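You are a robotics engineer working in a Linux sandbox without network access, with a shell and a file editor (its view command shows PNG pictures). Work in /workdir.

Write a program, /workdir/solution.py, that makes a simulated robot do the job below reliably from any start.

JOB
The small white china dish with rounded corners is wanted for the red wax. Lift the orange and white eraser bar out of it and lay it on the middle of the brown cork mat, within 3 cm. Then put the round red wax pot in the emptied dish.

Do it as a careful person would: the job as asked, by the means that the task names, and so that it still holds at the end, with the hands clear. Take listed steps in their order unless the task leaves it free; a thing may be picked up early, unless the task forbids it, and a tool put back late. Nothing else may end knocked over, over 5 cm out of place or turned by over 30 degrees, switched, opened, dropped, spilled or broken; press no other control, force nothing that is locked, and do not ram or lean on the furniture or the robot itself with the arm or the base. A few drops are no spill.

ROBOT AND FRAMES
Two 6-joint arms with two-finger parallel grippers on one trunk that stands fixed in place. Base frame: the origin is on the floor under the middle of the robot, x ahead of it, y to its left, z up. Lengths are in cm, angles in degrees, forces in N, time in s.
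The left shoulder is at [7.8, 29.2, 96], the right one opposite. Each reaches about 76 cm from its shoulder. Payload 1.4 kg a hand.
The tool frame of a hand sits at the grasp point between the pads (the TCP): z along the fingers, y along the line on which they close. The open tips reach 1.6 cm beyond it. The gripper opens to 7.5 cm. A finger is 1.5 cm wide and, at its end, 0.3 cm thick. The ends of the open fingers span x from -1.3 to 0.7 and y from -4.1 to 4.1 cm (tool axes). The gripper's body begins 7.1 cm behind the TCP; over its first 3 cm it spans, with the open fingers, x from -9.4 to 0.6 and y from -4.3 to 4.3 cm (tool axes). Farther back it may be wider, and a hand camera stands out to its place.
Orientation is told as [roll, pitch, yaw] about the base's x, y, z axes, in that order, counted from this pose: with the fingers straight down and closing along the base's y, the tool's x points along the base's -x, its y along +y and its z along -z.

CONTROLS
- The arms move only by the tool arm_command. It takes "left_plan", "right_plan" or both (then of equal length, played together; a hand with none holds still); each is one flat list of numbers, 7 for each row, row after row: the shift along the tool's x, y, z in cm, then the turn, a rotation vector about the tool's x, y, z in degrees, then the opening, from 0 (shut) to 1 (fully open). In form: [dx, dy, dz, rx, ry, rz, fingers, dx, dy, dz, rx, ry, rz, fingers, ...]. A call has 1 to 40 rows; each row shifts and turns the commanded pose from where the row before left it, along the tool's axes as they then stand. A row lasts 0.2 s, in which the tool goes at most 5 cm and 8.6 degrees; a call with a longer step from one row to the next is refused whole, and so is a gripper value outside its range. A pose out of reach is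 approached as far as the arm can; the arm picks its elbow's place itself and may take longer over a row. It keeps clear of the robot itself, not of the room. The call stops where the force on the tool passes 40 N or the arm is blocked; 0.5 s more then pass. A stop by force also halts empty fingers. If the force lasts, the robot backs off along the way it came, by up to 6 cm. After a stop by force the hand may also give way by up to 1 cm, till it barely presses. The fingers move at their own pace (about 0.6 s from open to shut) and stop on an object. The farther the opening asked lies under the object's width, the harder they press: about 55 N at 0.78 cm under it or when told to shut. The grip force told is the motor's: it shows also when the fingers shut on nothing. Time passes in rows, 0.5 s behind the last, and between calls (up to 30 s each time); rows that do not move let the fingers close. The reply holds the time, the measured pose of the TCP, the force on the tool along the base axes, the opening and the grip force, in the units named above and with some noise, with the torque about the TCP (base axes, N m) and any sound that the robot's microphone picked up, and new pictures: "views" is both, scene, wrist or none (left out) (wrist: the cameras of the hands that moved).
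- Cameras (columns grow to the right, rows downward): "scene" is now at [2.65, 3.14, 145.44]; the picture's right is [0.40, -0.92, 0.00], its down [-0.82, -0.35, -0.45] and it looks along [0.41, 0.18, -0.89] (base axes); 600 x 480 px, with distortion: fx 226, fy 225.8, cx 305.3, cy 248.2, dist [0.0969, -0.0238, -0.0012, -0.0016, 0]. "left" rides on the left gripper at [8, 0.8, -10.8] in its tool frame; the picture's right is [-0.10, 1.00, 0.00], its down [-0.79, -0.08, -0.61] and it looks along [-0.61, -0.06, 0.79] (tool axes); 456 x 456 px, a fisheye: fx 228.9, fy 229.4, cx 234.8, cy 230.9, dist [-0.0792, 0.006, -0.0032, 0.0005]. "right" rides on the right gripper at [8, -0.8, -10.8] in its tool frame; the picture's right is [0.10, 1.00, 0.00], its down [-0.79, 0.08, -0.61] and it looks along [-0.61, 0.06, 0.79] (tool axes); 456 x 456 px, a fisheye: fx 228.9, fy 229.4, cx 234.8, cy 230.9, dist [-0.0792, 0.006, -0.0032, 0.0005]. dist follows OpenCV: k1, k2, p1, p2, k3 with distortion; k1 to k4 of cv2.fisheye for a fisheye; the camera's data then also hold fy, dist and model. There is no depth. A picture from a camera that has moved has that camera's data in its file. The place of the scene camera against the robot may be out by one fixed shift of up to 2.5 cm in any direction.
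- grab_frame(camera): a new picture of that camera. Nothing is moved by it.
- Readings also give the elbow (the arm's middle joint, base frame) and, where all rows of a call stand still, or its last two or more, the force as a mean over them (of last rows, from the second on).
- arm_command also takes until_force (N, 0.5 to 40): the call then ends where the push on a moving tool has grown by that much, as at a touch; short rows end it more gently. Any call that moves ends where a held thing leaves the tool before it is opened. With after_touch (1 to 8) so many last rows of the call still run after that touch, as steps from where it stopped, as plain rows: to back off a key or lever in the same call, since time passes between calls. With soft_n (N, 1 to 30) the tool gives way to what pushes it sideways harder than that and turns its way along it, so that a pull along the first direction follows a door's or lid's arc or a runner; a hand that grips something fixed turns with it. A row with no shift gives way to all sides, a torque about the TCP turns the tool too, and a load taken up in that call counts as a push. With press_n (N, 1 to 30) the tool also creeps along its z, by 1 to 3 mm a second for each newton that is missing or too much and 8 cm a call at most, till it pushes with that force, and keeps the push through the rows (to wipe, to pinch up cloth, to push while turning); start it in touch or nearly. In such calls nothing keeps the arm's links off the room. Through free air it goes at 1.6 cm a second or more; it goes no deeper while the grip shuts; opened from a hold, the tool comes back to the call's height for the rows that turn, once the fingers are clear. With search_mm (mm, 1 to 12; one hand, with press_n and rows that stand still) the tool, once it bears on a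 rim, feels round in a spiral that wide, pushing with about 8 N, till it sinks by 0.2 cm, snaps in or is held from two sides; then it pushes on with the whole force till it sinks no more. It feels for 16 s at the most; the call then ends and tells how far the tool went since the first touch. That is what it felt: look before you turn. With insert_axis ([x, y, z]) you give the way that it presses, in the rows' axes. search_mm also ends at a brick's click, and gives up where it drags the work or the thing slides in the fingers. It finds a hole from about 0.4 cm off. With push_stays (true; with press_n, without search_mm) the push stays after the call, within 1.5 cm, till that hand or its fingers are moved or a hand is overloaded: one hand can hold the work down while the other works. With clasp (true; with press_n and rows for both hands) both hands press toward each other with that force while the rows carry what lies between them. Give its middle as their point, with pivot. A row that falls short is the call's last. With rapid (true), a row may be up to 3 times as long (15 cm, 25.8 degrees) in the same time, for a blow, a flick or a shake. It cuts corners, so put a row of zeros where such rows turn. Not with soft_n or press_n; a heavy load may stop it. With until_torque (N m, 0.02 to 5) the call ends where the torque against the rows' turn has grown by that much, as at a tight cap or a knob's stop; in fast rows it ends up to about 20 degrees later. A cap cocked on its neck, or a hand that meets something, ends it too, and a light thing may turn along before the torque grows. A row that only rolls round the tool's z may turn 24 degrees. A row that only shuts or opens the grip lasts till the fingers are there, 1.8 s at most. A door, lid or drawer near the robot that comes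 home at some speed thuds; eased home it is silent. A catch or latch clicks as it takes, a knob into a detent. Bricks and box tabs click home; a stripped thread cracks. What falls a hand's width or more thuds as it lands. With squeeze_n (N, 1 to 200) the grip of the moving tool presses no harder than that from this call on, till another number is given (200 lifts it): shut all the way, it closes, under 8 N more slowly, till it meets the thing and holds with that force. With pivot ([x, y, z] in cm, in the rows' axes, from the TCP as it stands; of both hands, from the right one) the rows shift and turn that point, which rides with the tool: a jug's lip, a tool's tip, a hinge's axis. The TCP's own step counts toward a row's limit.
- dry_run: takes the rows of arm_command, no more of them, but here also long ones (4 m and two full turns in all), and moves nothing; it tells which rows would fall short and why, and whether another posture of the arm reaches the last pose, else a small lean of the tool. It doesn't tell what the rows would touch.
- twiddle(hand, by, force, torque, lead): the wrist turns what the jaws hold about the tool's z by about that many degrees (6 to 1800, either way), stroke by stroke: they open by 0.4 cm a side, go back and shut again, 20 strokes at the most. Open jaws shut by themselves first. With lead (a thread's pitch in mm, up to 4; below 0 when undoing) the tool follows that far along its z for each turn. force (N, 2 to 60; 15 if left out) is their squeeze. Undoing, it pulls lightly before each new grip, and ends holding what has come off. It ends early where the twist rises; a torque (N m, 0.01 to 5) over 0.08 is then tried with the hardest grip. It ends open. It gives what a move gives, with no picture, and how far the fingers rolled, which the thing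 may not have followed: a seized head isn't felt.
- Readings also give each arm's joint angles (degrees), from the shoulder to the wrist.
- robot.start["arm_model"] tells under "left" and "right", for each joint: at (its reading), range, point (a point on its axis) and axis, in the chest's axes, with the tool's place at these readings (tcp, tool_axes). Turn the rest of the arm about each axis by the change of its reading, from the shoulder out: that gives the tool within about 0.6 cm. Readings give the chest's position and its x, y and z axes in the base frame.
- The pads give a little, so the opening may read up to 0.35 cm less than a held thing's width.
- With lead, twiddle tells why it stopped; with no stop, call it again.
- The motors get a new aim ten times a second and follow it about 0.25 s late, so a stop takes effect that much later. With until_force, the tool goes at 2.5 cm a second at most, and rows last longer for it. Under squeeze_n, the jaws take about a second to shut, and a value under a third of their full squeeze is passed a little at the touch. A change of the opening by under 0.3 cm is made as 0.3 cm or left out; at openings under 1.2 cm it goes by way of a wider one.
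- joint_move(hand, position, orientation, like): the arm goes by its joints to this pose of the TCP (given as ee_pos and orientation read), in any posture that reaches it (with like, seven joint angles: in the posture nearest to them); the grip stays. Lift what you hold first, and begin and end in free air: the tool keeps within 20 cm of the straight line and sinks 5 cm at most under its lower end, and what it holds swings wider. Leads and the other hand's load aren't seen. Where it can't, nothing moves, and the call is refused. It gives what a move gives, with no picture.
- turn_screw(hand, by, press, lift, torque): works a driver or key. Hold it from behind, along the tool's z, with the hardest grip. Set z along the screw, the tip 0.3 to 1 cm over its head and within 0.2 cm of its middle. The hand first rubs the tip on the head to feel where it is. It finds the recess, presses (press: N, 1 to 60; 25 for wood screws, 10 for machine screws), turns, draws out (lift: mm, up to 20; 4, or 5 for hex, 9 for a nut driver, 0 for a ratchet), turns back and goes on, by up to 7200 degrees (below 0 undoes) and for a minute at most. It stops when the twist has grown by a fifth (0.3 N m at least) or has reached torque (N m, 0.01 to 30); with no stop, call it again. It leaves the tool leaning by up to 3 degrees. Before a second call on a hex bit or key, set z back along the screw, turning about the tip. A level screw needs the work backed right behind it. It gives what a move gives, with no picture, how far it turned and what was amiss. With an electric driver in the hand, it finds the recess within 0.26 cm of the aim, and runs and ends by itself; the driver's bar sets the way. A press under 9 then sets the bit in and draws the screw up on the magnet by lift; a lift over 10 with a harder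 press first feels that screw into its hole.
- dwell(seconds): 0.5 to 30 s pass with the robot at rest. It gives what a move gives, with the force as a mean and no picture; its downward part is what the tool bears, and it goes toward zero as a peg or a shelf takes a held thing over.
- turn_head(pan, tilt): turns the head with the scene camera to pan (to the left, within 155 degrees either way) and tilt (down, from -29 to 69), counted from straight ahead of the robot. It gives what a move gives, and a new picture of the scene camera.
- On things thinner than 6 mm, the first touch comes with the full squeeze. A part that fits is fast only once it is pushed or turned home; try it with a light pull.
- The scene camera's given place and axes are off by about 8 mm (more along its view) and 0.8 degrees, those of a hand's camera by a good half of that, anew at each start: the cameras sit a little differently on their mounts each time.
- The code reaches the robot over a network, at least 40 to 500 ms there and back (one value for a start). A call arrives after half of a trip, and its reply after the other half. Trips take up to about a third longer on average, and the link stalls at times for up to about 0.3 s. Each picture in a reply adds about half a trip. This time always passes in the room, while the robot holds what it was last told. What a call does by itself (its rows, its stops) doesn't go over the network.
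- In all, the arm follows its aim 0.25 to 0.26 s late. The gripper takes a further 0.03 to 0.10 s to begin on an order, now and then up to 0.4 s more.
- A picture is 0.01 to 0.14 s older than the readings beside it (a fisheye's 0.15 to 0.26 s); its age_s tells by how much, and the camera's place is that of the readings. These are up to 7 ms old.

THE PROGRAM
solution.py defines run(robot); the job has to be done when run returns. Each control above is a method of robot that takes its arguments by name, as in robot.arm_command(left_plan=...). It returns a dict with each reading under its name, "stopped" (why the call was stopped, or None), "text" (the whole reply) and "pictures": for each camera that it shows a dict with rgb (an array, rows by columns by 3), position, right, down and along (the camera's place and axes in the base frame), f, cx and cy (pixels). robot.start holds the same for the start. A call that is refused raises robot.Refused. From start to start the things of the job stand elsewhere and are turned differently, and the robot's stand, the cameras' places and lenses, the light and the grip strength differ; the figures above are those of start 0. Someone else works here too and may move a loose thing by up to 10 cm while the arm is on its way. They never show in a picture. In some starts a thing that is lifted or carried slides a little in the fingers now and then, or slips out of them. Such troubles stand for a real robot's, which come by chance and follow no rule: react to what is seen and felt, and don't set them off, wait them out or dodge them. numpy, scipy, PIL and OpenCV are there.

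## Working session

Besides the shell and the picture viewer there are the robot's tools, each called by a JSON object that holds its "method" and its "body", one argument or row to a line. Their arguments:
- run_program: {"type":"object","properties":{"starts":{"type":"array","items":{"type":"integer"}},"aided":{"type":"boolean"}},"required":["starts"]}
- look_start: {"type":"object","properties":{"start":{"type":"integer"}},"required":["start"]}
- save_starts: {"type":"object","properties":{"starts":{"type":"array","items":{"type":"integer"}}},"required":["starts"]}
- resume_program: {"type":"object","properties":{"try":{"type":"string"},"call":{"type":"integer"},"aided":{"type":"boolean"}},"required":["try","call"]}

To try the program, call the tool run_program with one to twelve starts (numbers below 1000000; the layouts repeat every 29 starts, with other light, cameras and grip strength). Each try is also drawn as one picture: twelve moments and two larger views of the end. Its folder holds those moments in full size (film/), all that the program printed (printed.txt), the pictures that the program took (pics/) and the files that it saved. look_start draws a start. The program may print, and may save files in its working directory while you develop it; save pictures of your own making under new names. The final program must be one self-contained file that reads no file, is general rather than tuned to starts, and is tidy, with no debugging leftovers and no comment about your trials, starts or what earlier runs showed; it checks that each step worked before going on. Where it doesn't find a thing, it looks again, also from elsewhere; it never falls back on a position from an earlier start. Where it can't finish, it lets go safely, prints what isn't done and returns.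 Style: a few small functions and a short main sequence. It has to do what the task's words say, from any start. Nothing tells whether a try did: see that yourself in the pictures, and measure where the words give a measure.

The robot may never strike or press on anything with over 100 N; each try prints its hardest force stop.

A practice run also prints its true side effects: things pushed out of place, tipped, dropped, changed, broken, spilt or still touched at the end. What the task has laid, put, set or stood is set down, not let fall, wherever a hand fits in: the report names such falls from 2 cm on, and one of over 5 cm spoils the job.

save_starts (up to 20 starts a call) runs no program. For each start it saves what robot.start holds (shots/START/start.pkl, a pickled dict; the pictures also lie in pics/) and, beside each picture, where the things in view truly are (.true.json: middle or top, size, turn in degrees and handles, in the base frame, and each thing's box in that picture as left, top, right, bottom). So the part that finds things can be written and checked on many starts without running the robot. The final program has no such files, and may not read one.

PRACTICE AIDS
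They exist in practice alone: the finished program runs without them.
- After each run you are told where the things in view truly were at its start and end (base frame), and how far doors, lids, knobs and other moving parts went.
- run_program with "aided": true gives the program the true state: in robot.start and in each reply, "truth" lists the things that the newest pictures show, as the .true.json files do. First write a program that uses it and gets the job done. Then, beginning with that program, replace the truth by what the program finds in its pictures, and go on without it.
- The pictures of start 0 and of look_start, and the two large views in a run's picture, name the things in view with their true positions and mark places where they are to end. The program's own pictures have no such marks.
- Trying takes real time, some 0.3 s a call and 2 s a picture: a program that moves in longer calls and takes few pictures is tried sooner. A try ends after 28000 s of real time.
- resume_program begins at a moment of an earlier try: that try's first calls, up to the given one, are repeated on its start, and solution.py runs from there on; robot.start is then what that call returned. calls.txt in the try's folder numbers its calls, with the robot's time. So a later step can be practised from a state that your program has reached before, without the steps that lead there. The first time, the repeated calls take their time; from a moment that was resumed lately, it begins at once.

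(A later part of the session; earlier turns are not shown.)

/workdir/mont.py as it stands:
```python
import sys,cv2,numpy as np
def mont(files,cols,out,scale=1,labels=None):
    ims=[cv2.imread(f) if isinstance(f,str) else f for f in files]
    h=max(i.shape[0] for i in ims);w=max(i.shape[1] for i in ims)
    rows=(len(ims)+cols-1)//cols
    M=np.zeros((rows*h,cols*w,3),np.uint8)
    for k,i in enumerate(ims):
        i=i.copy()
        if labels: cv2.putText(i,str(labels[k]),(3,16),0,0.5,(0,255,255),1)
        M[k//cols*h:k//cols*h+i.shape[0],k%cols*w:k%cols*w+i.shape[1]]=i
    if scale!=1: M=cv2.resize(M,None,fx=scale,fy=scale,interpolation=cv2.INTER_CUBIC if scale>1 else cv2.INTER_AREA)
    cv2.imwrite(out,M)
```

View /workdir/v/m1.png

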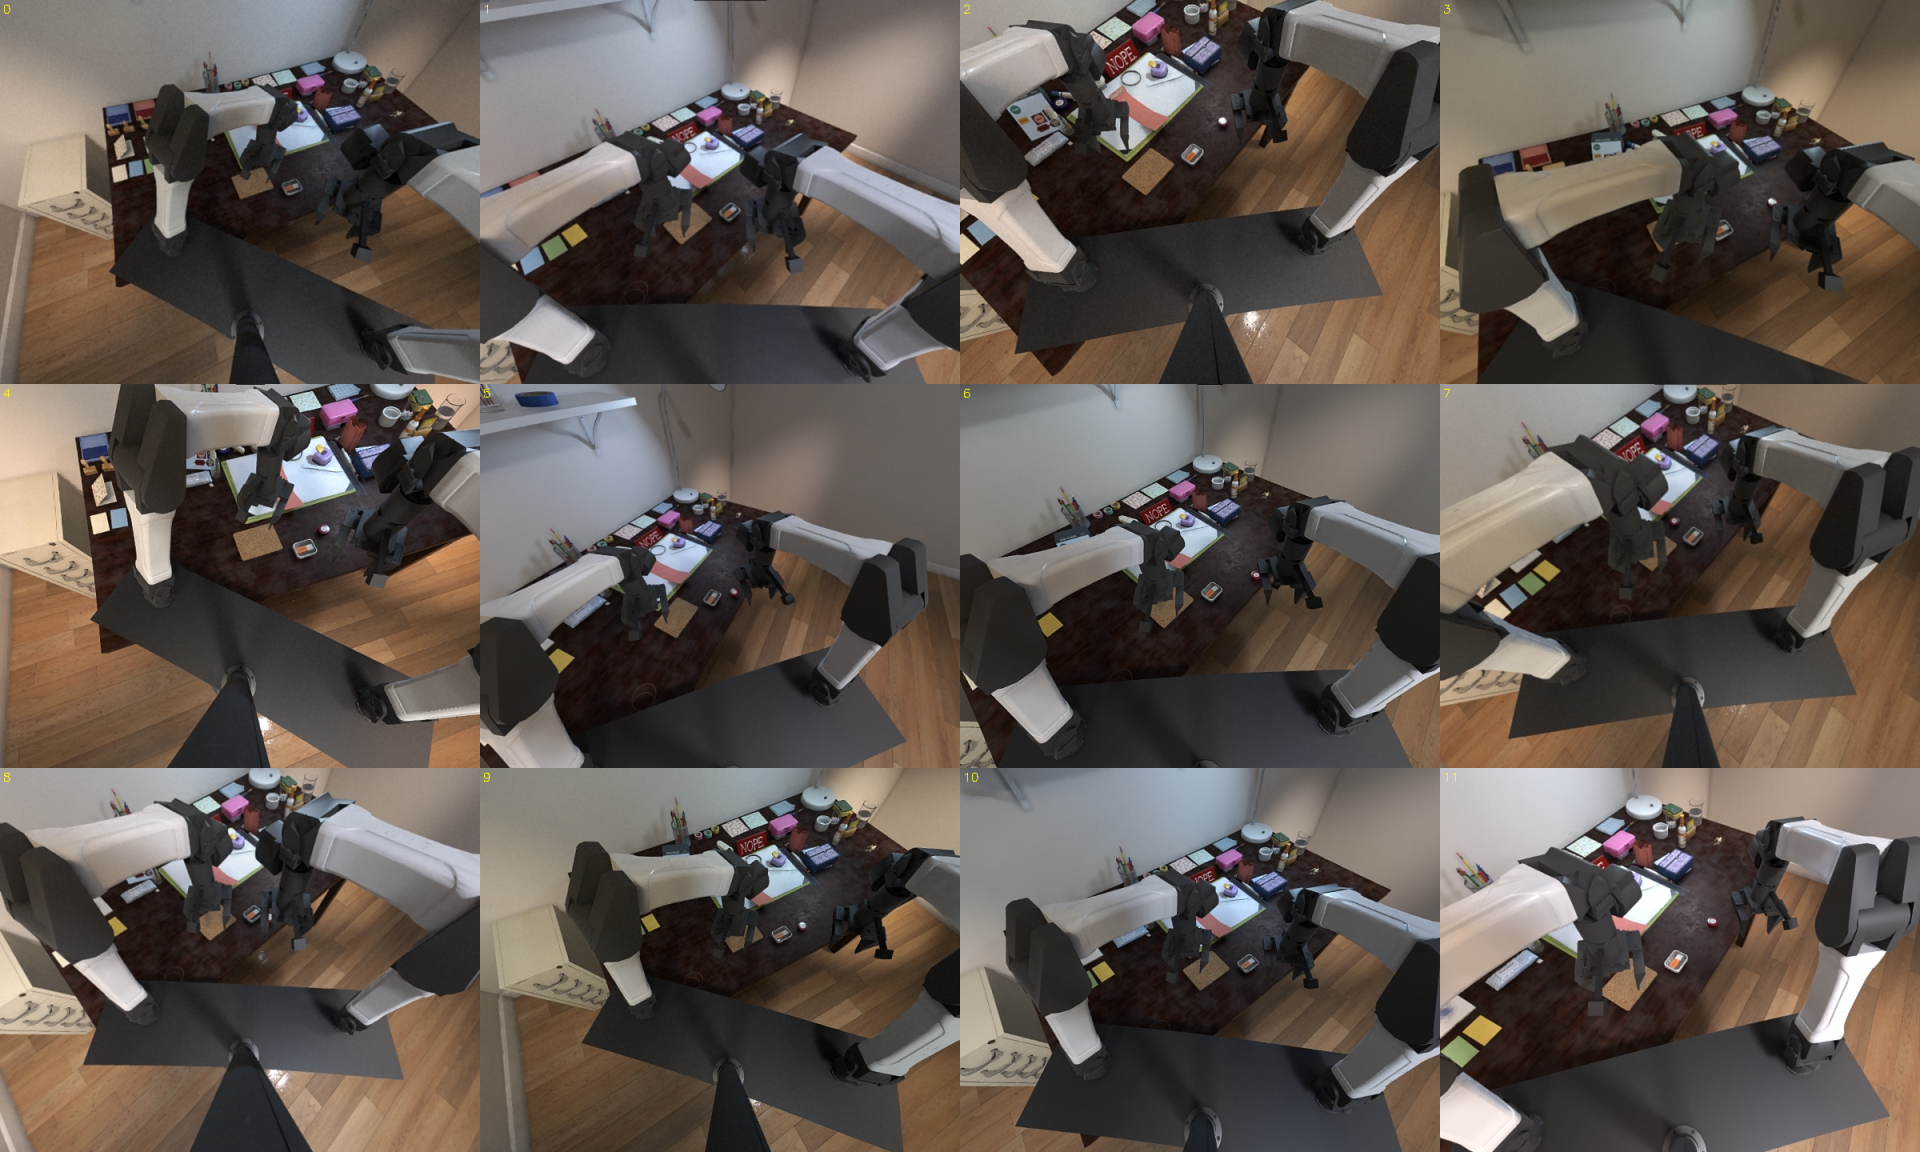

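View /workdir/v/m2.png

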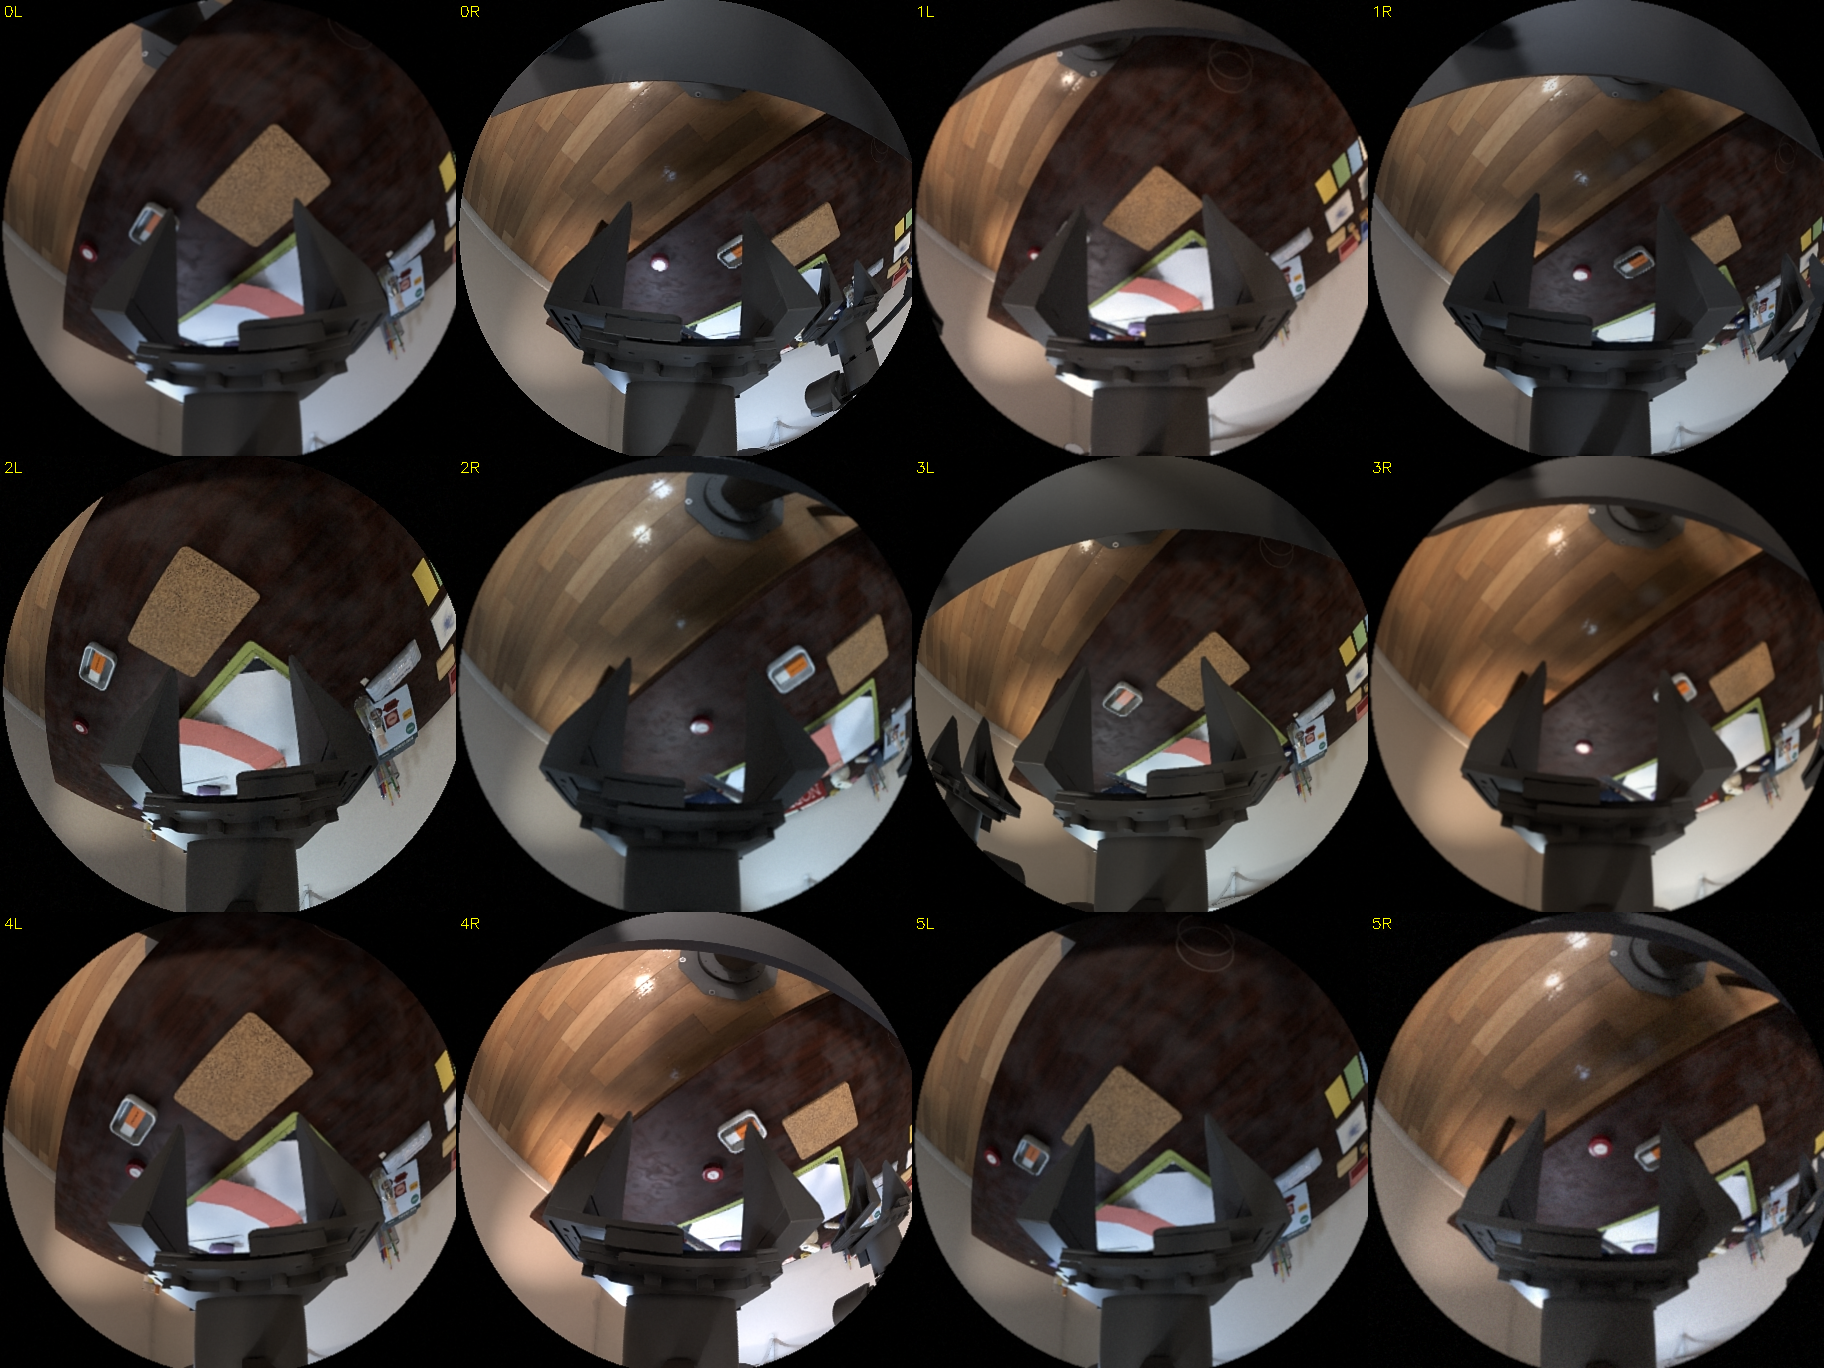

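```bash
cd /workdir; cat > kin.py <<'E'
import numpy as np,pickle,json
from scipy.spatial.transform import Rotation as Rot
from scipy.optimize import least_squares
R0=np.diag([-1.,1,-1])
def ori(rpy): return Rot.from_euler('xyz',rpy,degrees=True).as_matrix()@R0
class Arm:
    def __init__(s,m,chest):
        s.m=m; s.chest=np.array(chest); s.idx=[0,1,3,4,5,6]
        s.at=np.array(m['at']); s.rng=np.array(m['range'])
    def fk(s,q):
        p=np.array(s.m['tcp']);R=np.array(s.m['tool_axes']).T
        for i in s.idx[::-1]:
            a=np.array(s.m['axis'][i]);a=a/np.linalg.norm(a);c=np.array(s.m['point'][i])
            Q=Rot.from_rotvec(a*np.radians(q[i]-s.at[i])).as_matrix()
            p=c+Q@(p-c);R=Q@R
        return p+s.chest,R
    def ik(s,p,R):
        def f(x):
            q=np.zeros(7);q[s.idx]=x
            pp,RR=s.fk(q)
            return np.r_[pp-p,20*Rot.from_matrix(RR@R.T).as_rotvec()]
        r=least_squares(f,s.at[s.idx],bounds=(s.rng[s.idx,0],s.rng[s.idx,1]))
        return r.x,np.linalg.norm(r.fun)
def truth(s):
    T={}
    for c in ['scene','left','right']:
        for t in json.load(open(f'shots/{s}/pics/000_{c}.true.json'))['things']:
            if 'centre' in t: T[t['name']]=t
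    return T
if __name__=='__main__':
    d=pickle.load(open('shots/0/start.pkl','rb'))
    A={h:Arm(d['arm_model'][h],d['chest position']) for h in ['left','right']}
    np.set_printoptions(precision=0,suppress=True,linewidth=200)
    def minlean(h,p,yaw):
        for lean in range(0,60,3):
            q,e=A[h].ik(np.array(p),ori([0,-lean,yaw]))
            if e<0.02 and q[2]>22: return lean,q
        return None,None
    seen=set()
    for s in range(29):
        T=truth(s)
        e=T['eraser']['centre'];m=T['cork piercing mat']['centre'];p=T['sealed wax pot']['centre']
        k=(round(e[0]),round(e[1]))
        yaw=np.degrees(np.arctan2(p[1]+30,p[0]-6))
        print(s,'pot',p,minlean('right',[p[0],p[1],78],yaw))
        if k in seen: continue
        seen.add(k)
        print('    eraser',e,'L',minlean('left',[e[0],e[1],78],-45),'R',minlean('right',[e[0],e[1],78],-45),'potplace R',minlean('right',[e[0],e[1],78],45))
        print('    mat',m,'L',minlean('left',[m[0],m[1],78],-20),'R',minlean('right',[m[0],m[1],78],-45))
E
python3 kin.py
```

```text
0 pot [52.7, -14.5, 76.9] (3, array([18., 72., 35., 69., 90.,  0.]))
    eraser [48.4, 1.8, 77.0] L (6, array([ 34.,  75.,  29.,  70.,  89., -11.])) R (12, array([ 36.,  77.,  26.,  75., 102.,  81.])) potplace R (12, array([37., 72., 35., 61., 88., -8.]))
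    mat [44.2, 18.7, 76.3] L (0, array([17., 48., 82., 49., 90., -3.])) R (None, None)
1 pot [56.5, -12.8, 76.9] (12, array([19., 74., 31., 63., 90.,  0.]))
    eraser [52.0, -1.8, 77.0] L (18, array([ 34.,  75.,  30.,  57.,  87., -10.])) R (21, array([ 33.,  78.,  24.,  74., 111.,  78.])) potplace R (15, array([ 32.,  71.,  38.,  56.,  87., -13.]))
    mat [47.7, 15.2, 76.3] L (0, array([20., 59., 62., 59., 90., -0.])) R (None, None)
2 pot [58.3, -15.8, 76.9] (15, array([15., 72., 36., 57., 90.,  0.]))
    eraser [44.9, -1.8, 77.0] L (6, array([40., 71., 38., 65., 89., -5.])) R (0, array([31., 60., 61., 59., 90., 76.])) potplace R (0, array([37., 73., 35., 72., 90., -8.]))
    mat [40.7, 15.2, 76.3] L (0, array([23., 44., 90., 46., 90.,  3.])) R (None, None)
3 pot [66.8, -15.8, 76.9] (33, array([13., 78., 28., 41., 90.,  0.]))
4 pot [55.7, -5.1, 76.9] (18, array([27., 73., 35., 54., 90.,  0.]))
5 pot [52.0, -19.7, 76.9] (0, array([13., 69., 43., 68., 90.,  0.]))
    eraser [52.0, -8.8, 77.0] L (30, array([40., 71., 40., 39., 87., -5.])) R (0, array([20., 73., 35., 72., 90., 65.])) potplace R (6, array([ 26.,  73.,  34.,  67.,  88., -19.]))
    mat [47.7, 8.1, 76.3] L (0, array([27., 68., 44., 68., 90.,  7.])) R (None, None)
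6 pot [55.5, -24.5, 76.9] (3, array([ 6., 77., 26., 74., 90.,  0.]))
    eraser [48.4, -5.3, 77.0] L (18, array([40., 70., 40., 52., 88., -5.])) R (0, array([25., 64., 52., 64., 90., 70.])) potplace R (3, array([ 31.,  71.,  38.,  68.,  89., -14.]))
    mat [44.2, 11.7, 76.3] L (0, array([25., 54., 72., 54., 90.,  5.])) R (None, None)
7 pot [60.7, -1.5, 76.9] (33, array([28., 73., 38., 36., 90.,  0.]))
8 pot [49.9, -9.0, 76.9] (0, array([26., 78., 24., 78., 90.,  0.]))
9 pot [58.5, -17.0, 76.9] (15, array([14., 71., 38., 56., 90.,  0.]))
10 pot [58.8, -23.3, 76.9] (12, array([ 7., 74., 32., 62., 90.,  0.]))
    eraser [48.4, -12.4, 77.0] L (27, array([45., 77., 28., 48., 90., -0.])) R (0, array([18., 57., 67., 57., 90., 63.])) potplace R (0, array([ 24.,  63.,  55.,  63.,  90., -21.]))
    mat [44.2, 4.6, 76.3] L (0, array([32., 63., 54., 63., 90., 12.])) R (0, array([37., 70., 40., 70., 90., 82.]))
11 pot [59.4, -26.7, 76.9] (12, array([ 4., 76., 28., 64., 90.,  0.]))
    eraser [44.9, -8.8, 77.0] L (15, array([45., 77., 25., 62., 90., -0.])) R (0, array([23., 52., 76., 52., 90., 68.])) potplace R (0, array([ 30.,  59.,  63.,  58.,  90., -15.]))
    mat [40.7, 8.1, 76.3] L (0, array([31., 51., 78., 51., 90., 11.])) R (0, array([43., 69., 43., 68., 90., 88.]))
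12 pot [47.2, -14.6, 76.9] (0, array([21., 58., 64., 58., 90.,  0.]))
13 pot [59.6, -22.6, 76.9] (15, array([ 8., 71., 37., 56., 90.,  0.]))
14 pot [46.5, -13.6, 76.9] (0, array([22., 57., 65., 57., 90.,  0.]))
15 pot [56.1, -2.1, 76.9] (21, array([29., 76., 29., 54., 90.,  0.]))
16 pot [56.9, -6.0, 76.9] (18, array([25., 78., 24., 60., 90.,  0.]))
17 pot [55.6, -1.3, 76.9] (21, array([30., 76., 29., 54., 90.,  0.]))
18 pot [60.0, -5.1, 76.9] (27, array([25., 74., 35., 45., 90.,  0.]))
19 pot [61.8, -18.5, 76.9] (21, array([12., 73., 34., 52., 90.,  0.]))
20 pot [57.1, -25.2, 76.9] (9, array([ 5., 70., 40., 61., 90.,  0.]))
21 pot [51.8, -22.5, 76.9] (0, array([ 9., 66., 49., 65., 90.,  0.]))
22 pot [49.4, -10.5, 76.9] (0, array([24., 71., 39., 70., 90.,  0.]))
    eraser [41.4, -5.3, 77.0] L (6, array([45., 70., 40., 64., 90., -0.])) R (0, array([29., 48., 83., 49., 90., 74.])) potplace R (0, array([36., 56., 68., 56., 90., -9.]))
    mat [37.1, 11.7, 76.3] L (0, array([29., 41., 96., 43., 90.,  9.])) R (0, array([48., 69., 43., 68., 90., 93.]))
23 pot [51.3, -15.0, 76.9] (0, array([18., 71., 38., 71., 90.,  0.]))
24 pot [57.7, -12.9, 76.9] (15, array([18., 73., 33., 58., 90.,  0.]))
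25 pot [61.7, -12.4, 76.9] (24, array([18., 75., 32., 49., 90.,  0.]))
26 pot [44.4, -16.3, 76.9] (0, array([20., 50., 79., 51., 90.,  0.]))
27 pot [53.3, -11.7, 76.9] (6, array([21., 74., 32., 68., 90.,  0.]))
28 pot [53.2, -20.4, 76.9] (0, array([12., 74., 33., 73., 90.,  0.]))
```

```bash
cd /workdir; cat > solution.py <<'E'
import numpy as np, pickle
from scipy.spatial.transform import Rotation as Rot
R0=np.diag([-1.,1,-1])
def ori(rpy): return Rot.from_euler('xyz',rpy,degrees=True).as_matrix()@R0
LOG=[]
class Hand:
    def __init__(s,robot,n):
        s.r=robot;s.n=n;s.p=np.array(robot.start[n+'_ee_pos']);s.R=ori(robot.start[n+'_orientation']);s.g=1.0
    def rows(s,p,R,g,n=None,step=3.0):
        rv=Rot.from_matrix(s.R.T@R).as_rotvec()
        n=n or int(max(1,np.ceil(np.linalg.norm(p-s.p)/step),np.ceil(np.degrees(np.linalg.norm(rv))/7)))
        out=[];Rc=s.R
        for i in range(n):
            out+=list(Rc.T@(p-s.p)/n)+list(np.degrees(rv)/n)+[g]
            Rc=Rc@Rot.from_rotvec(rv/n).as_matrix()
        return [float(x) for x in out]
    def go(s,p,R,g=None,tag='',views='none',**k):
        p=np.array(p,float);g=s.g if g is None else g
        rows=s.rows(p,R,g)
        r=s.r.arm_command(**{s.n+'_plan':rows},views=views,**k)
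        s.p,s.R,s.g=p,R,g
        s.rep(r,tag)
        return r
    def rep(s,r,tag):
        e=np.array(r[s.n+'_ee_pos'])-s.p; a=np.degrees(Rot.from_matrix(ori(r[s.n+'_orientation'])@s.R.T).as_rotvec())
        print(tag,s.n,'t',r['time'],'cmd',s.p.round(2),'err',e.round(2),'ang',a.round(1),'F',r[s.n+'_force'],'w',r[s.n+'_width'],r['stopped'])
        LOG.append(dict(tag=tag,hand=s.n,cmd=(s.p,s.R,s.g),reply=r))
    def look(s,tag):
        return s.go(s.p,s.R,tag=tag,views='wrist')
def run(robot):
    T={t['name']:t for t in robot.start['truth'] if 'centre' in t}
    L=Hand(robot,'left');Rr=Hand(robot,'right')
    for i in range(2): L.go(L.p,L.R,tag='zero')
    L.go([28,36,98],ori([0,0,0]),tag='park')
    r=Rr.go([28,-42,98],ori([0,0,0]),tag='park')
    print(r['text'])
    r=robot.turn_head(pan=0,tilt=56); LOG.append(dict(tag='scene',reply=r)); print(r['text'])
    T.update({t['name']:t for t in r['truth'] if 'centre' in t})
    e=np.array(T['eraser']['centre']);m=np.array(T['cork piercing mat']['centre']);p=np.array(T['sealed wax pot']['centre'])
    R=ori([0,-20,-45])
    for g in [1,0.6,0.3,0.0]:
        L.go([m[0]-2,m[1]+2,82],R,g,tag='mat');L.go(L.p,L.R);L.look('mat%.1f'%g)
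    L.go([m[0],m[1],88],R,0.5,tag='up')
    for z in [88,84,81.5]:
        L.go([e[0],e[1],z],R,0.5,tag='dish');L.go(L.p,L.R);L.look('dishL%.0f'%z)
    L.go([e[0],e[1],90],R,1,tag='up')
    L.go([28,36,98],ori([0,0,0]),tag='park')
    R=ori([0,-20,25])
    for z in [88,84,81]:
        Rr.go([p[0],p[1],z],R,1,tag='pot');Rr.look('pot%.0f'%z)
    Rr.go([p[0],p[1],86],R,0.6,tag='up')
    R=ori([0,-20,45])
    for z in [86,82]:
        Rr.go([e[0],e[1],z],R,0.6,tag='dish');Rr.look('dishR%.0f'%z)
    Rr.go([e[0],e[1],90],R,0.6,tag='up')
    print(robot.grab_frame(camera='right')['text'])
    pickle.dump(LOG,open('log.pkl','wb'))
E
```

```text
(no output)
```

{"method": "run_program", "body": {
  "starts": [0],
  "aided": true
}}

```text
start 0: the program ran to its end; ended at 59 s after 42 calls; force stops 0; side effects: none; picture: runs/004_start0/film.png
truly, at the start (base frame, cm): eraser middle [48.4, 1.8, 77.0], turned -45.0 degrees; cork piercing mat top [44.2, 18.7, 76.6], turned -47.0 degrees; sealed wax pot middle [52.7, -14.5, 76.9], turned 28.0 degrees; paint palette top [48.4, 1.8, 76.4], turned -45.0 degrees; cork piercing mat middle [44.2, 18.7, 76.3], turned -45.0 degrees; china paint palette middle [48.4, 1.8, 77.0], turned -45.0 degrees; box front flap middle [64.9, 14.6, 78.4], turned to 12.0 degrees (shut 90.0, open 0.0); box bottom flap middle [69.3, 18.8, 76.7], turned to 6.7 degrees (shut 90.0, open 0.0); box cover middle [73.9, 23.2, 76.5], turned -47.0 degrees; spray bottle cap middle [65.6, 48.3, 86.6], turned 105.0 degrees
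truly, at the end (base frame, cm): eraser middle [48.4, 1.8, 77.0], turned -45.0 degrees; cork piercing mat top [44.2, 18.7, 76.6], turned -47.0 degrees; sealed wax pot middle [52.7, -14.5, 76.9], turned 28.0 degrees; paint palette top [48.4, 1.8, 76.4], turned -45.0 degrees; china paint palette middle [48.4, 1.8, 77.0], turned -45.0 degrees; cork piercing mat middle [44.2, 18.7, 76.3], turned -45.0 degrees; box front flap middle [64.9, 14.6, 78.4], turned to 12.0 degrees (shut 90.0, open 0.0); box bottom flap middle [69.3, 18.8, 76.7], turned to 6.7 degrees (shut 90.0, open 0.0); gift card blank middle [39.0, 60.6, 76.0], turned -41.0 degrees; box cover middle [73.9, 23.2, 76.5], turned -47.0 degrees; gift card blank middle [33.9, 65.1, 76.0], turned -44.0 degrees; cutting mat middle [77.8, 21.2, 76.1], turned -45.0 degrees; desk pad middle [79.1, 21.3, 76.3], turned -46.0 degrees; gift card blank middle [29.3, 70.2, 76.0], turned -48.0 degrees; spray bottle cap middle [65.6, 48.3, 86.6], turned 105.0 degrees; wet wipe pack middle [58.0, 54.9, 77.0]
truly, parts that move: box front flap turns from 90 (shut) to 0 (open) degrees: 12 at the start, 12 to 12 on the way, 12 at the end; box bottom flap turns from 90 (shut) to 0 (open) degrees: 6.7 at the start, 6.7 to 6.7 on the way, 6.7 at the end; box top flap turns from 90 (shut) to 0 (open) degrees: 22 at the start, 22 to 22 on the way, 22 at the end; flowered closing flap turns from 90 (shut) to 0 (open) degrees: 57 at the start, 57 to 57 on the way, 57 at the end
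 ] err [-0.11 -0.12  0.3 ] ang [-0.6 -0.4 -0.4] F [-6.5, 4.3, -0.7] w 3.8 None
dishL88 left t 29.4 cmd [48.4  1.8 88. ] err [-0.11 -0.12  0.3 ] ang [-0.6 -0.4 -0.4] F [-4.8, 3.7, -1.2] w 3.8 None
dish left t 30.8 cmd [48.4  1.8 84. ] err [-0.02 -0.13  0.64] ang [-0.7 -0.4 -0.3] F [2.6, -1.3, 2.4] w 3.8 None
 left t 31.8 cmd [48.4  1.8 84. ] err [-0.06 -0.11  0.52] ang [-0.6 -0.4 -0.3] F [0.5, 0.1, 1.8] w 3.8 None
dishL84 left t 32.8 cmd [48.4  1.8 84. ] err [-0.06 -0.11  0.52] ang [-0.6 -0.4 -0.3] F [0.7, -0.3, 1.5] w 3.8 None
dish left t 33.9 cmd [48.4  1.8 81.5] err [ 0.01 -0.12  0.58] ang [-0.6 -0.3 -0.2] F [0.9, -0.3, 2.0] w 3.8 None
 left t 35.0 cmd [48.4  1.8 81.5] err [ 0.   -0.11  0.58] ang [-0.6 -0.3 -0.2] F [0.3, 0.7, 0.4] w 3.8 None
dishL82 left t 36.0 cmd [48.4  1.8 81.5] err [ 0.   -0.11  0.57] ang [-0.6 -0.3 -0.2] F [0.9, -0.4, 0.9] w 3.8 None
up left t 37.6 cmd [48.4  1.8 90. ] err [-0.2   0.03 -1.1 ] ang [ 0.4  1.  -0.2] F [-4.3, 2.8, -2.1] w 7.5 None
park left t 41.3 cmd [28. 36. 98.] err [ 0.18 -0.24 -0.07] ang [-0.3 -0.3 -0.2] F [4.6, -0.8, 2.4] w 7.5 None
pot right t 44.7 cmd [ 52.7 -14.5  88. ] err [ 0.01 -0.29  0.21] ang [ 0.3  0.  -0.2] F [-10.8, -3.7, -1.2] w 7.5 None
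pot88 right t 45.7 cmd [ 52.7 -14.5  88. ] err [ 0.05 -0.26  0.24] ang [ 0.3 -0.1 -0.2] F [-5.7, -2.3, -0.6] w 7.5 None
pot right t 47.0 cmd [ 52.7 -14.5  84. ] err [ 0.35 -0.07  0.77] ang [ 0.4 -0.4 -0.1] F [0.7, 0.6, 2.0] w 7.5 None
pot84 right t 48.0 cmd [ 52.7 -14.5  84. ] err [ 0.34 -0.07  0.77] ang [ 0.4 -0.4 -0.1] F [1.4, -0.5, 1.1] w 7.5 None
pot right t 49.2 cmd [ 52.7 -14.5  81. ] err [ 0.3  -0.08  0.48] ang [ 0.4 -0.2 -0.1] F [-0.1, 0.0, 2.2] w 7.5 None
pot81 right t 50.2 cmd [ 52.7 -14.5  81. ] err [ 0.29 -0.08  0.48] ang [ 0.4 -0.2 -0.1] F [0.4, -0.3, 1.7] w 7.5 None
up right t 51.5 cmd [ 52.7 -14.5  86. ] err [-0.05 -0.2  -1.09] ang [-0.2  0.9 -0.1] F [-0.1, -0.1, -2.1] w 4.5 None
dish right t 53.7 cmd [48.4  1.8 86. ] err [ 0.12 -0.28  0.4 ] ang [ 0.3 -0.3 -0.3] F [-11.4, -8.7, -1.3] w 4.5 None
dishR86 right t 54.7 cmd [48.4  1.8 86. ] err [ 0.15 -0.26  0.41] ang [ 0.3 -0.2 -0.4] F [-5.7, -5.1, -0.1] w 4.5 None
dish right t 56.0 cmd [48.4  1.8 82. ] err [ 0.33 -0.14  0.84] ang [ 0.5 -0.5 -0.4] F [5.8, 4.0, 1.0] w 4.5 None
dishR82 right t 57.0 cmd [48.4  1.8 82. ] err [ 0.28 -0.15  0.79] ang [ 0.4 -0.4 -0.3] F [0.8, 0.3, 1.3] w 4.5 None
up right t 58.7 cmd [48.4  1.8 90. ] err [ 0.23 -0.23 -0.02] ang [ 0.1  0.1 -0.3] F [-7.8, -5.7, -1.9] w 4.5 None
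taken
```

```bash
cd /workdir; ls runs/004_start0 runs/004_start0/pics; head -c 3500 runs/004_start0/printed.txt; head -20 runs/004_start0/calls.txt; python3 -c "
from mont import *
import glob
f=sorted(glob.glob('runs/004_start0/pics/*t.png'))
print(f)
mont(f[2:14],4,'v/m1.png',1,[x[-13:] for x in f[2:14]])
"
```

```text
runs/004_start0:
calls.txt
film
film.png
log.pkl
pics
printed.txt
solution.py

runs/004_start0/pics:
000_left.json
000_left.png
000_right.json
000_right.png
000_scene.json
000_scene.png
006_scene.json
006_scene.png
009_left.json
009_left.png
013_left.json
013_left.png
016_left.json
016_left.png
020_left.json
020_left.png
025_left.json
025_left.png
028_left.json
028_left.png
032_left.json
032_left.png
037_right.json
037_right.png
040_right.json
040_right.png
042_right.json
042_right.png
046_right.json
046_right.png
048_right.json
048_right.png
051_right.json
051_right.png
zero left t 0.9 cmd [36.79 14.6  93.74] err [0.01 0.02 0.  ] ang [0. 0. 0.] F [0.2, 0.1, 0.4] w 7.5 None
zero left t 1.9 cmd [36.79 14.6  93.74] err [0.01 0.02 0.  ] ang [0. 0. 0.] F [-0.4, -0.5, 0.1] w 7.5 None
park left t 4.3 cmd [28. 36. 98.] err [ 0.36  0.23 -0.14] ang [0.4 0.  0.1] F [4.8, 0.4, 0.8] w 7.5 None
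park right t 7.3 cmd [ 28. -42.  98.] err [-0.24 -0.09  0.1 ] ang [-0.3  0.4 -0.2] F [-0.8, 1.0, -1.4] w 7.5 None
time: 7.3
left_ee_pos: [28.36, 36.22, 97.85]
left_orientation: [0.4, 0.0, 0.1]
left_force: [3.5, 0.2, 1.7]
left_torque: [0.06, -0.01, 0.03]
left_width: 7.5
left_gripper_force: 0.0
left_joint angles: [-12.9, 0.5, 0.0, 104.5, 75.0, 90.4, -12.7]
left_elbow: [8.19, 30.49, 122.39]
right_ee_pos: [27.76, -42.09, 98.1]
right_orientation: [-0.3, 0.4, -0.2]
right_force: [-0.8, 1.0, -1.4]
right_torque: [-0.06, 0.06, -0.07]
right_width: 7.5
right_gripper_force: 0.1
right_joint angles: [-24.6, 3.7, 0.0, 100.6, 76.0, 90.4, -24.4]
right_elbow: [9.4, -31.51, 122.32]
right joints allow a turn about the tool's z of: [150.0, -90.0]
chest position: [-0.0, -0.01, 95.98]
chest axes: [[1.0, 0.0, 0.0], [0.0, 1.0, 0.0], [0.0, 0.0, 1.0]]
head pan, tilt: [23.4, 63.2]
time: 8.9
left_ee_pos: [28.35, 36.22, 97.85]
left_orientation: [0.4, 0.0, 0.1]
left_force: [3.2, -0.2, -0.2]
left_torque: [0.07, -0.03, 0.04]
left_width: 7.5
left_gripper_force: 0.1
left_joint angles: [-12.9, 0.5, 0.0, 104.5, 75.0, 90.4, -12.7]
left_elbow: [8.19, 30.49, 122.39]
right_ee_pos: [27.77, -42.09, 98.11]
right_orientation: [-0.3, 0.4, -0.3]
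right_force: [-2.3, 1.5, -1.0]
right_torque: [-0.07, 0.08, -0.04]
right_width: 7.5
right_gripper_force: 0.0
right_joint angles: [-24.6, 3.7, 0.0, 100.6, 76.0, 90.4, -24.3]
right_elbow: [9.4, -31.51, 122.32]
chest position: [-0.0, -0.01, 95.98]
chest axes: [[1.0, 0.0, 0.0], [0.0, 1.0, 0.0], [0.0, 0.0, 1.0]]
head pan, tilt: [0.0, 55.9]
mat left t 11.6 cmd [42.2 20.7 82. ] err [-0.28  0.19  0.18] ang [0.5 0.4 0.6] F [-5.4, 2.0, 0.9] w 7.5 None
 left t 12.7 cmd [42.2 20.7 82. ] err [-0.28  0.19  0.18] ang [0.5 0.4 0.6] F [-3.6, 1.3, 1.7] w 7.5 None
mat1.0 left t 13.7 cmd [42.2 20.7 82. ] err [-0.27  0.19  0.18] ang [0.5 0.4 0.5] F [-3.6, 1.4, 1.4] w 7.5 None
mat left t 15.0 cmd [42.2 20.7 82. ] err [0.03 0.09 0.22] ang [ 0.3 -0.4  0.6] F [0.1, 1.1, -0.6] w 4.5 None
 left t 16.0 cmd [42.2 20.7 82. ] err [0.03 0.09 0.22] ang [ 0.3 -0.4  0.6] F [0.0, 1.1, 1.9] w 4.5 None
mat0.6 left t 17.1 cmd [42.2 20.7 82. ] err [0.02 0.08 0.21] ang [ 0.2 -0.3  0.5] F [-0.2, 0.5, 1.2] w 4.5 None
mat left t 18.4 cmd [42.2 20.7 82. ] err [-0.03  0.07  0.2 ] ang [ 0.3 -0.1  0.5] F [-3.2, 1.4, 0.8] w 2.3 None
 left t 19.4 cmd [42.2 20.7 82. ] err [-0.03  0.07  0.2 ] ang [ 0.3 -0.1  0.5] F [-3.3, 1.3, 0.9] w 2.3 None
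mat0.3 left t 20.4 cmd [42.2 20.7 82. ] err [-0.03  0.06  0.2 ] ang [ 0.3 -0.1  0.5] F [-3.7, 0.0, 0.6] w 2.3 None
mat left t 21.8 cmd [42.2 20.7 82. ] err [0.01 0.03 0.21] ang [ 0.3 -0.3  0.4] F [-1.1, 0.5, 1.5] w 0.0 None
 left t 22.8 cmd [42.2 20.7 82. ] err [0.01 0.02 0.21] ang [ 0.3 -0.3  0.4] F [-1.6, 0.4, 1.8] w 0.0 None
mat0.0 left t 23.8 cmd [42.2 20.7 82. ] err [0.01 0.02 0.2 ] ang [ 0.3 -0.3  0.3] F [-2.0, 0.5, 0.8] w 0.0 None
up left t 25.4 cmd [44.2 18.7 88. ] err [-0.29  0.24 -0.65] ang [ 0.2  0.7 -0.1] F [-2.6, 1.6, -2.7] w 3.8 None
dish left t 27.4 cmd [48.4  1.8 88. ] err [-0.11 -0.09  0.28] ang [-0.5 -0.4 -0.2] F [-9.8, 6.9, -2.0] w 3.8 None
 left t 28.4 cmd [48.4  1.8 88. ] err [-0.11 -0.12  0.3 ] ang [-0.6 -0.4 -0.4] F [-6.5,1 0.9 s arm_command
2 1.9 s arm_command
3 4.3 s arm_command
4 7.3 s arm_command
5 8.9 s turn_head
6 11.6 s arm_command
7 12.7 s arm_command
8 13.7 s arm_command
9 15.0 s arm_command
10 16.0 s arm_command
11 17.1 s arm_command
12 18.4 s arm_command
13 19.4 s arm_command
14 20.4 s arm_command
15 21.8 s arm_command
16 22.8 s arm_command
17 23.8 s arm_command
18 25.4 s arm_command
19 27.4 s arm_command
20 28.4 s arm_command
['runs/004_start0/pics/000_left.png', 'runs/004_start0/pics/000_right.png', 'runs/004_start0/pics/009_left.png', 'runs/004_start0/pics/013_left.png', 'runs/004_start0/pics/016_left.png', 'runs/004_start0/pics/020_left.png', 'runs/004_start0/pics/025_left.png', 'runs/004_start0/pics/028_left.png', 'runs/004_start0/pics/032_left.png', 'runs/004_start0/pics/037_right.png', 'runs/004_start0/pics/040_right.png', 'runs/004_start0/pics/042_right.png', 'runs/004_start0/pics/046_right.png', 'runs/004_start0/pics/048_right.png', 'runs/004_start0/pics/051_right.png']
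```

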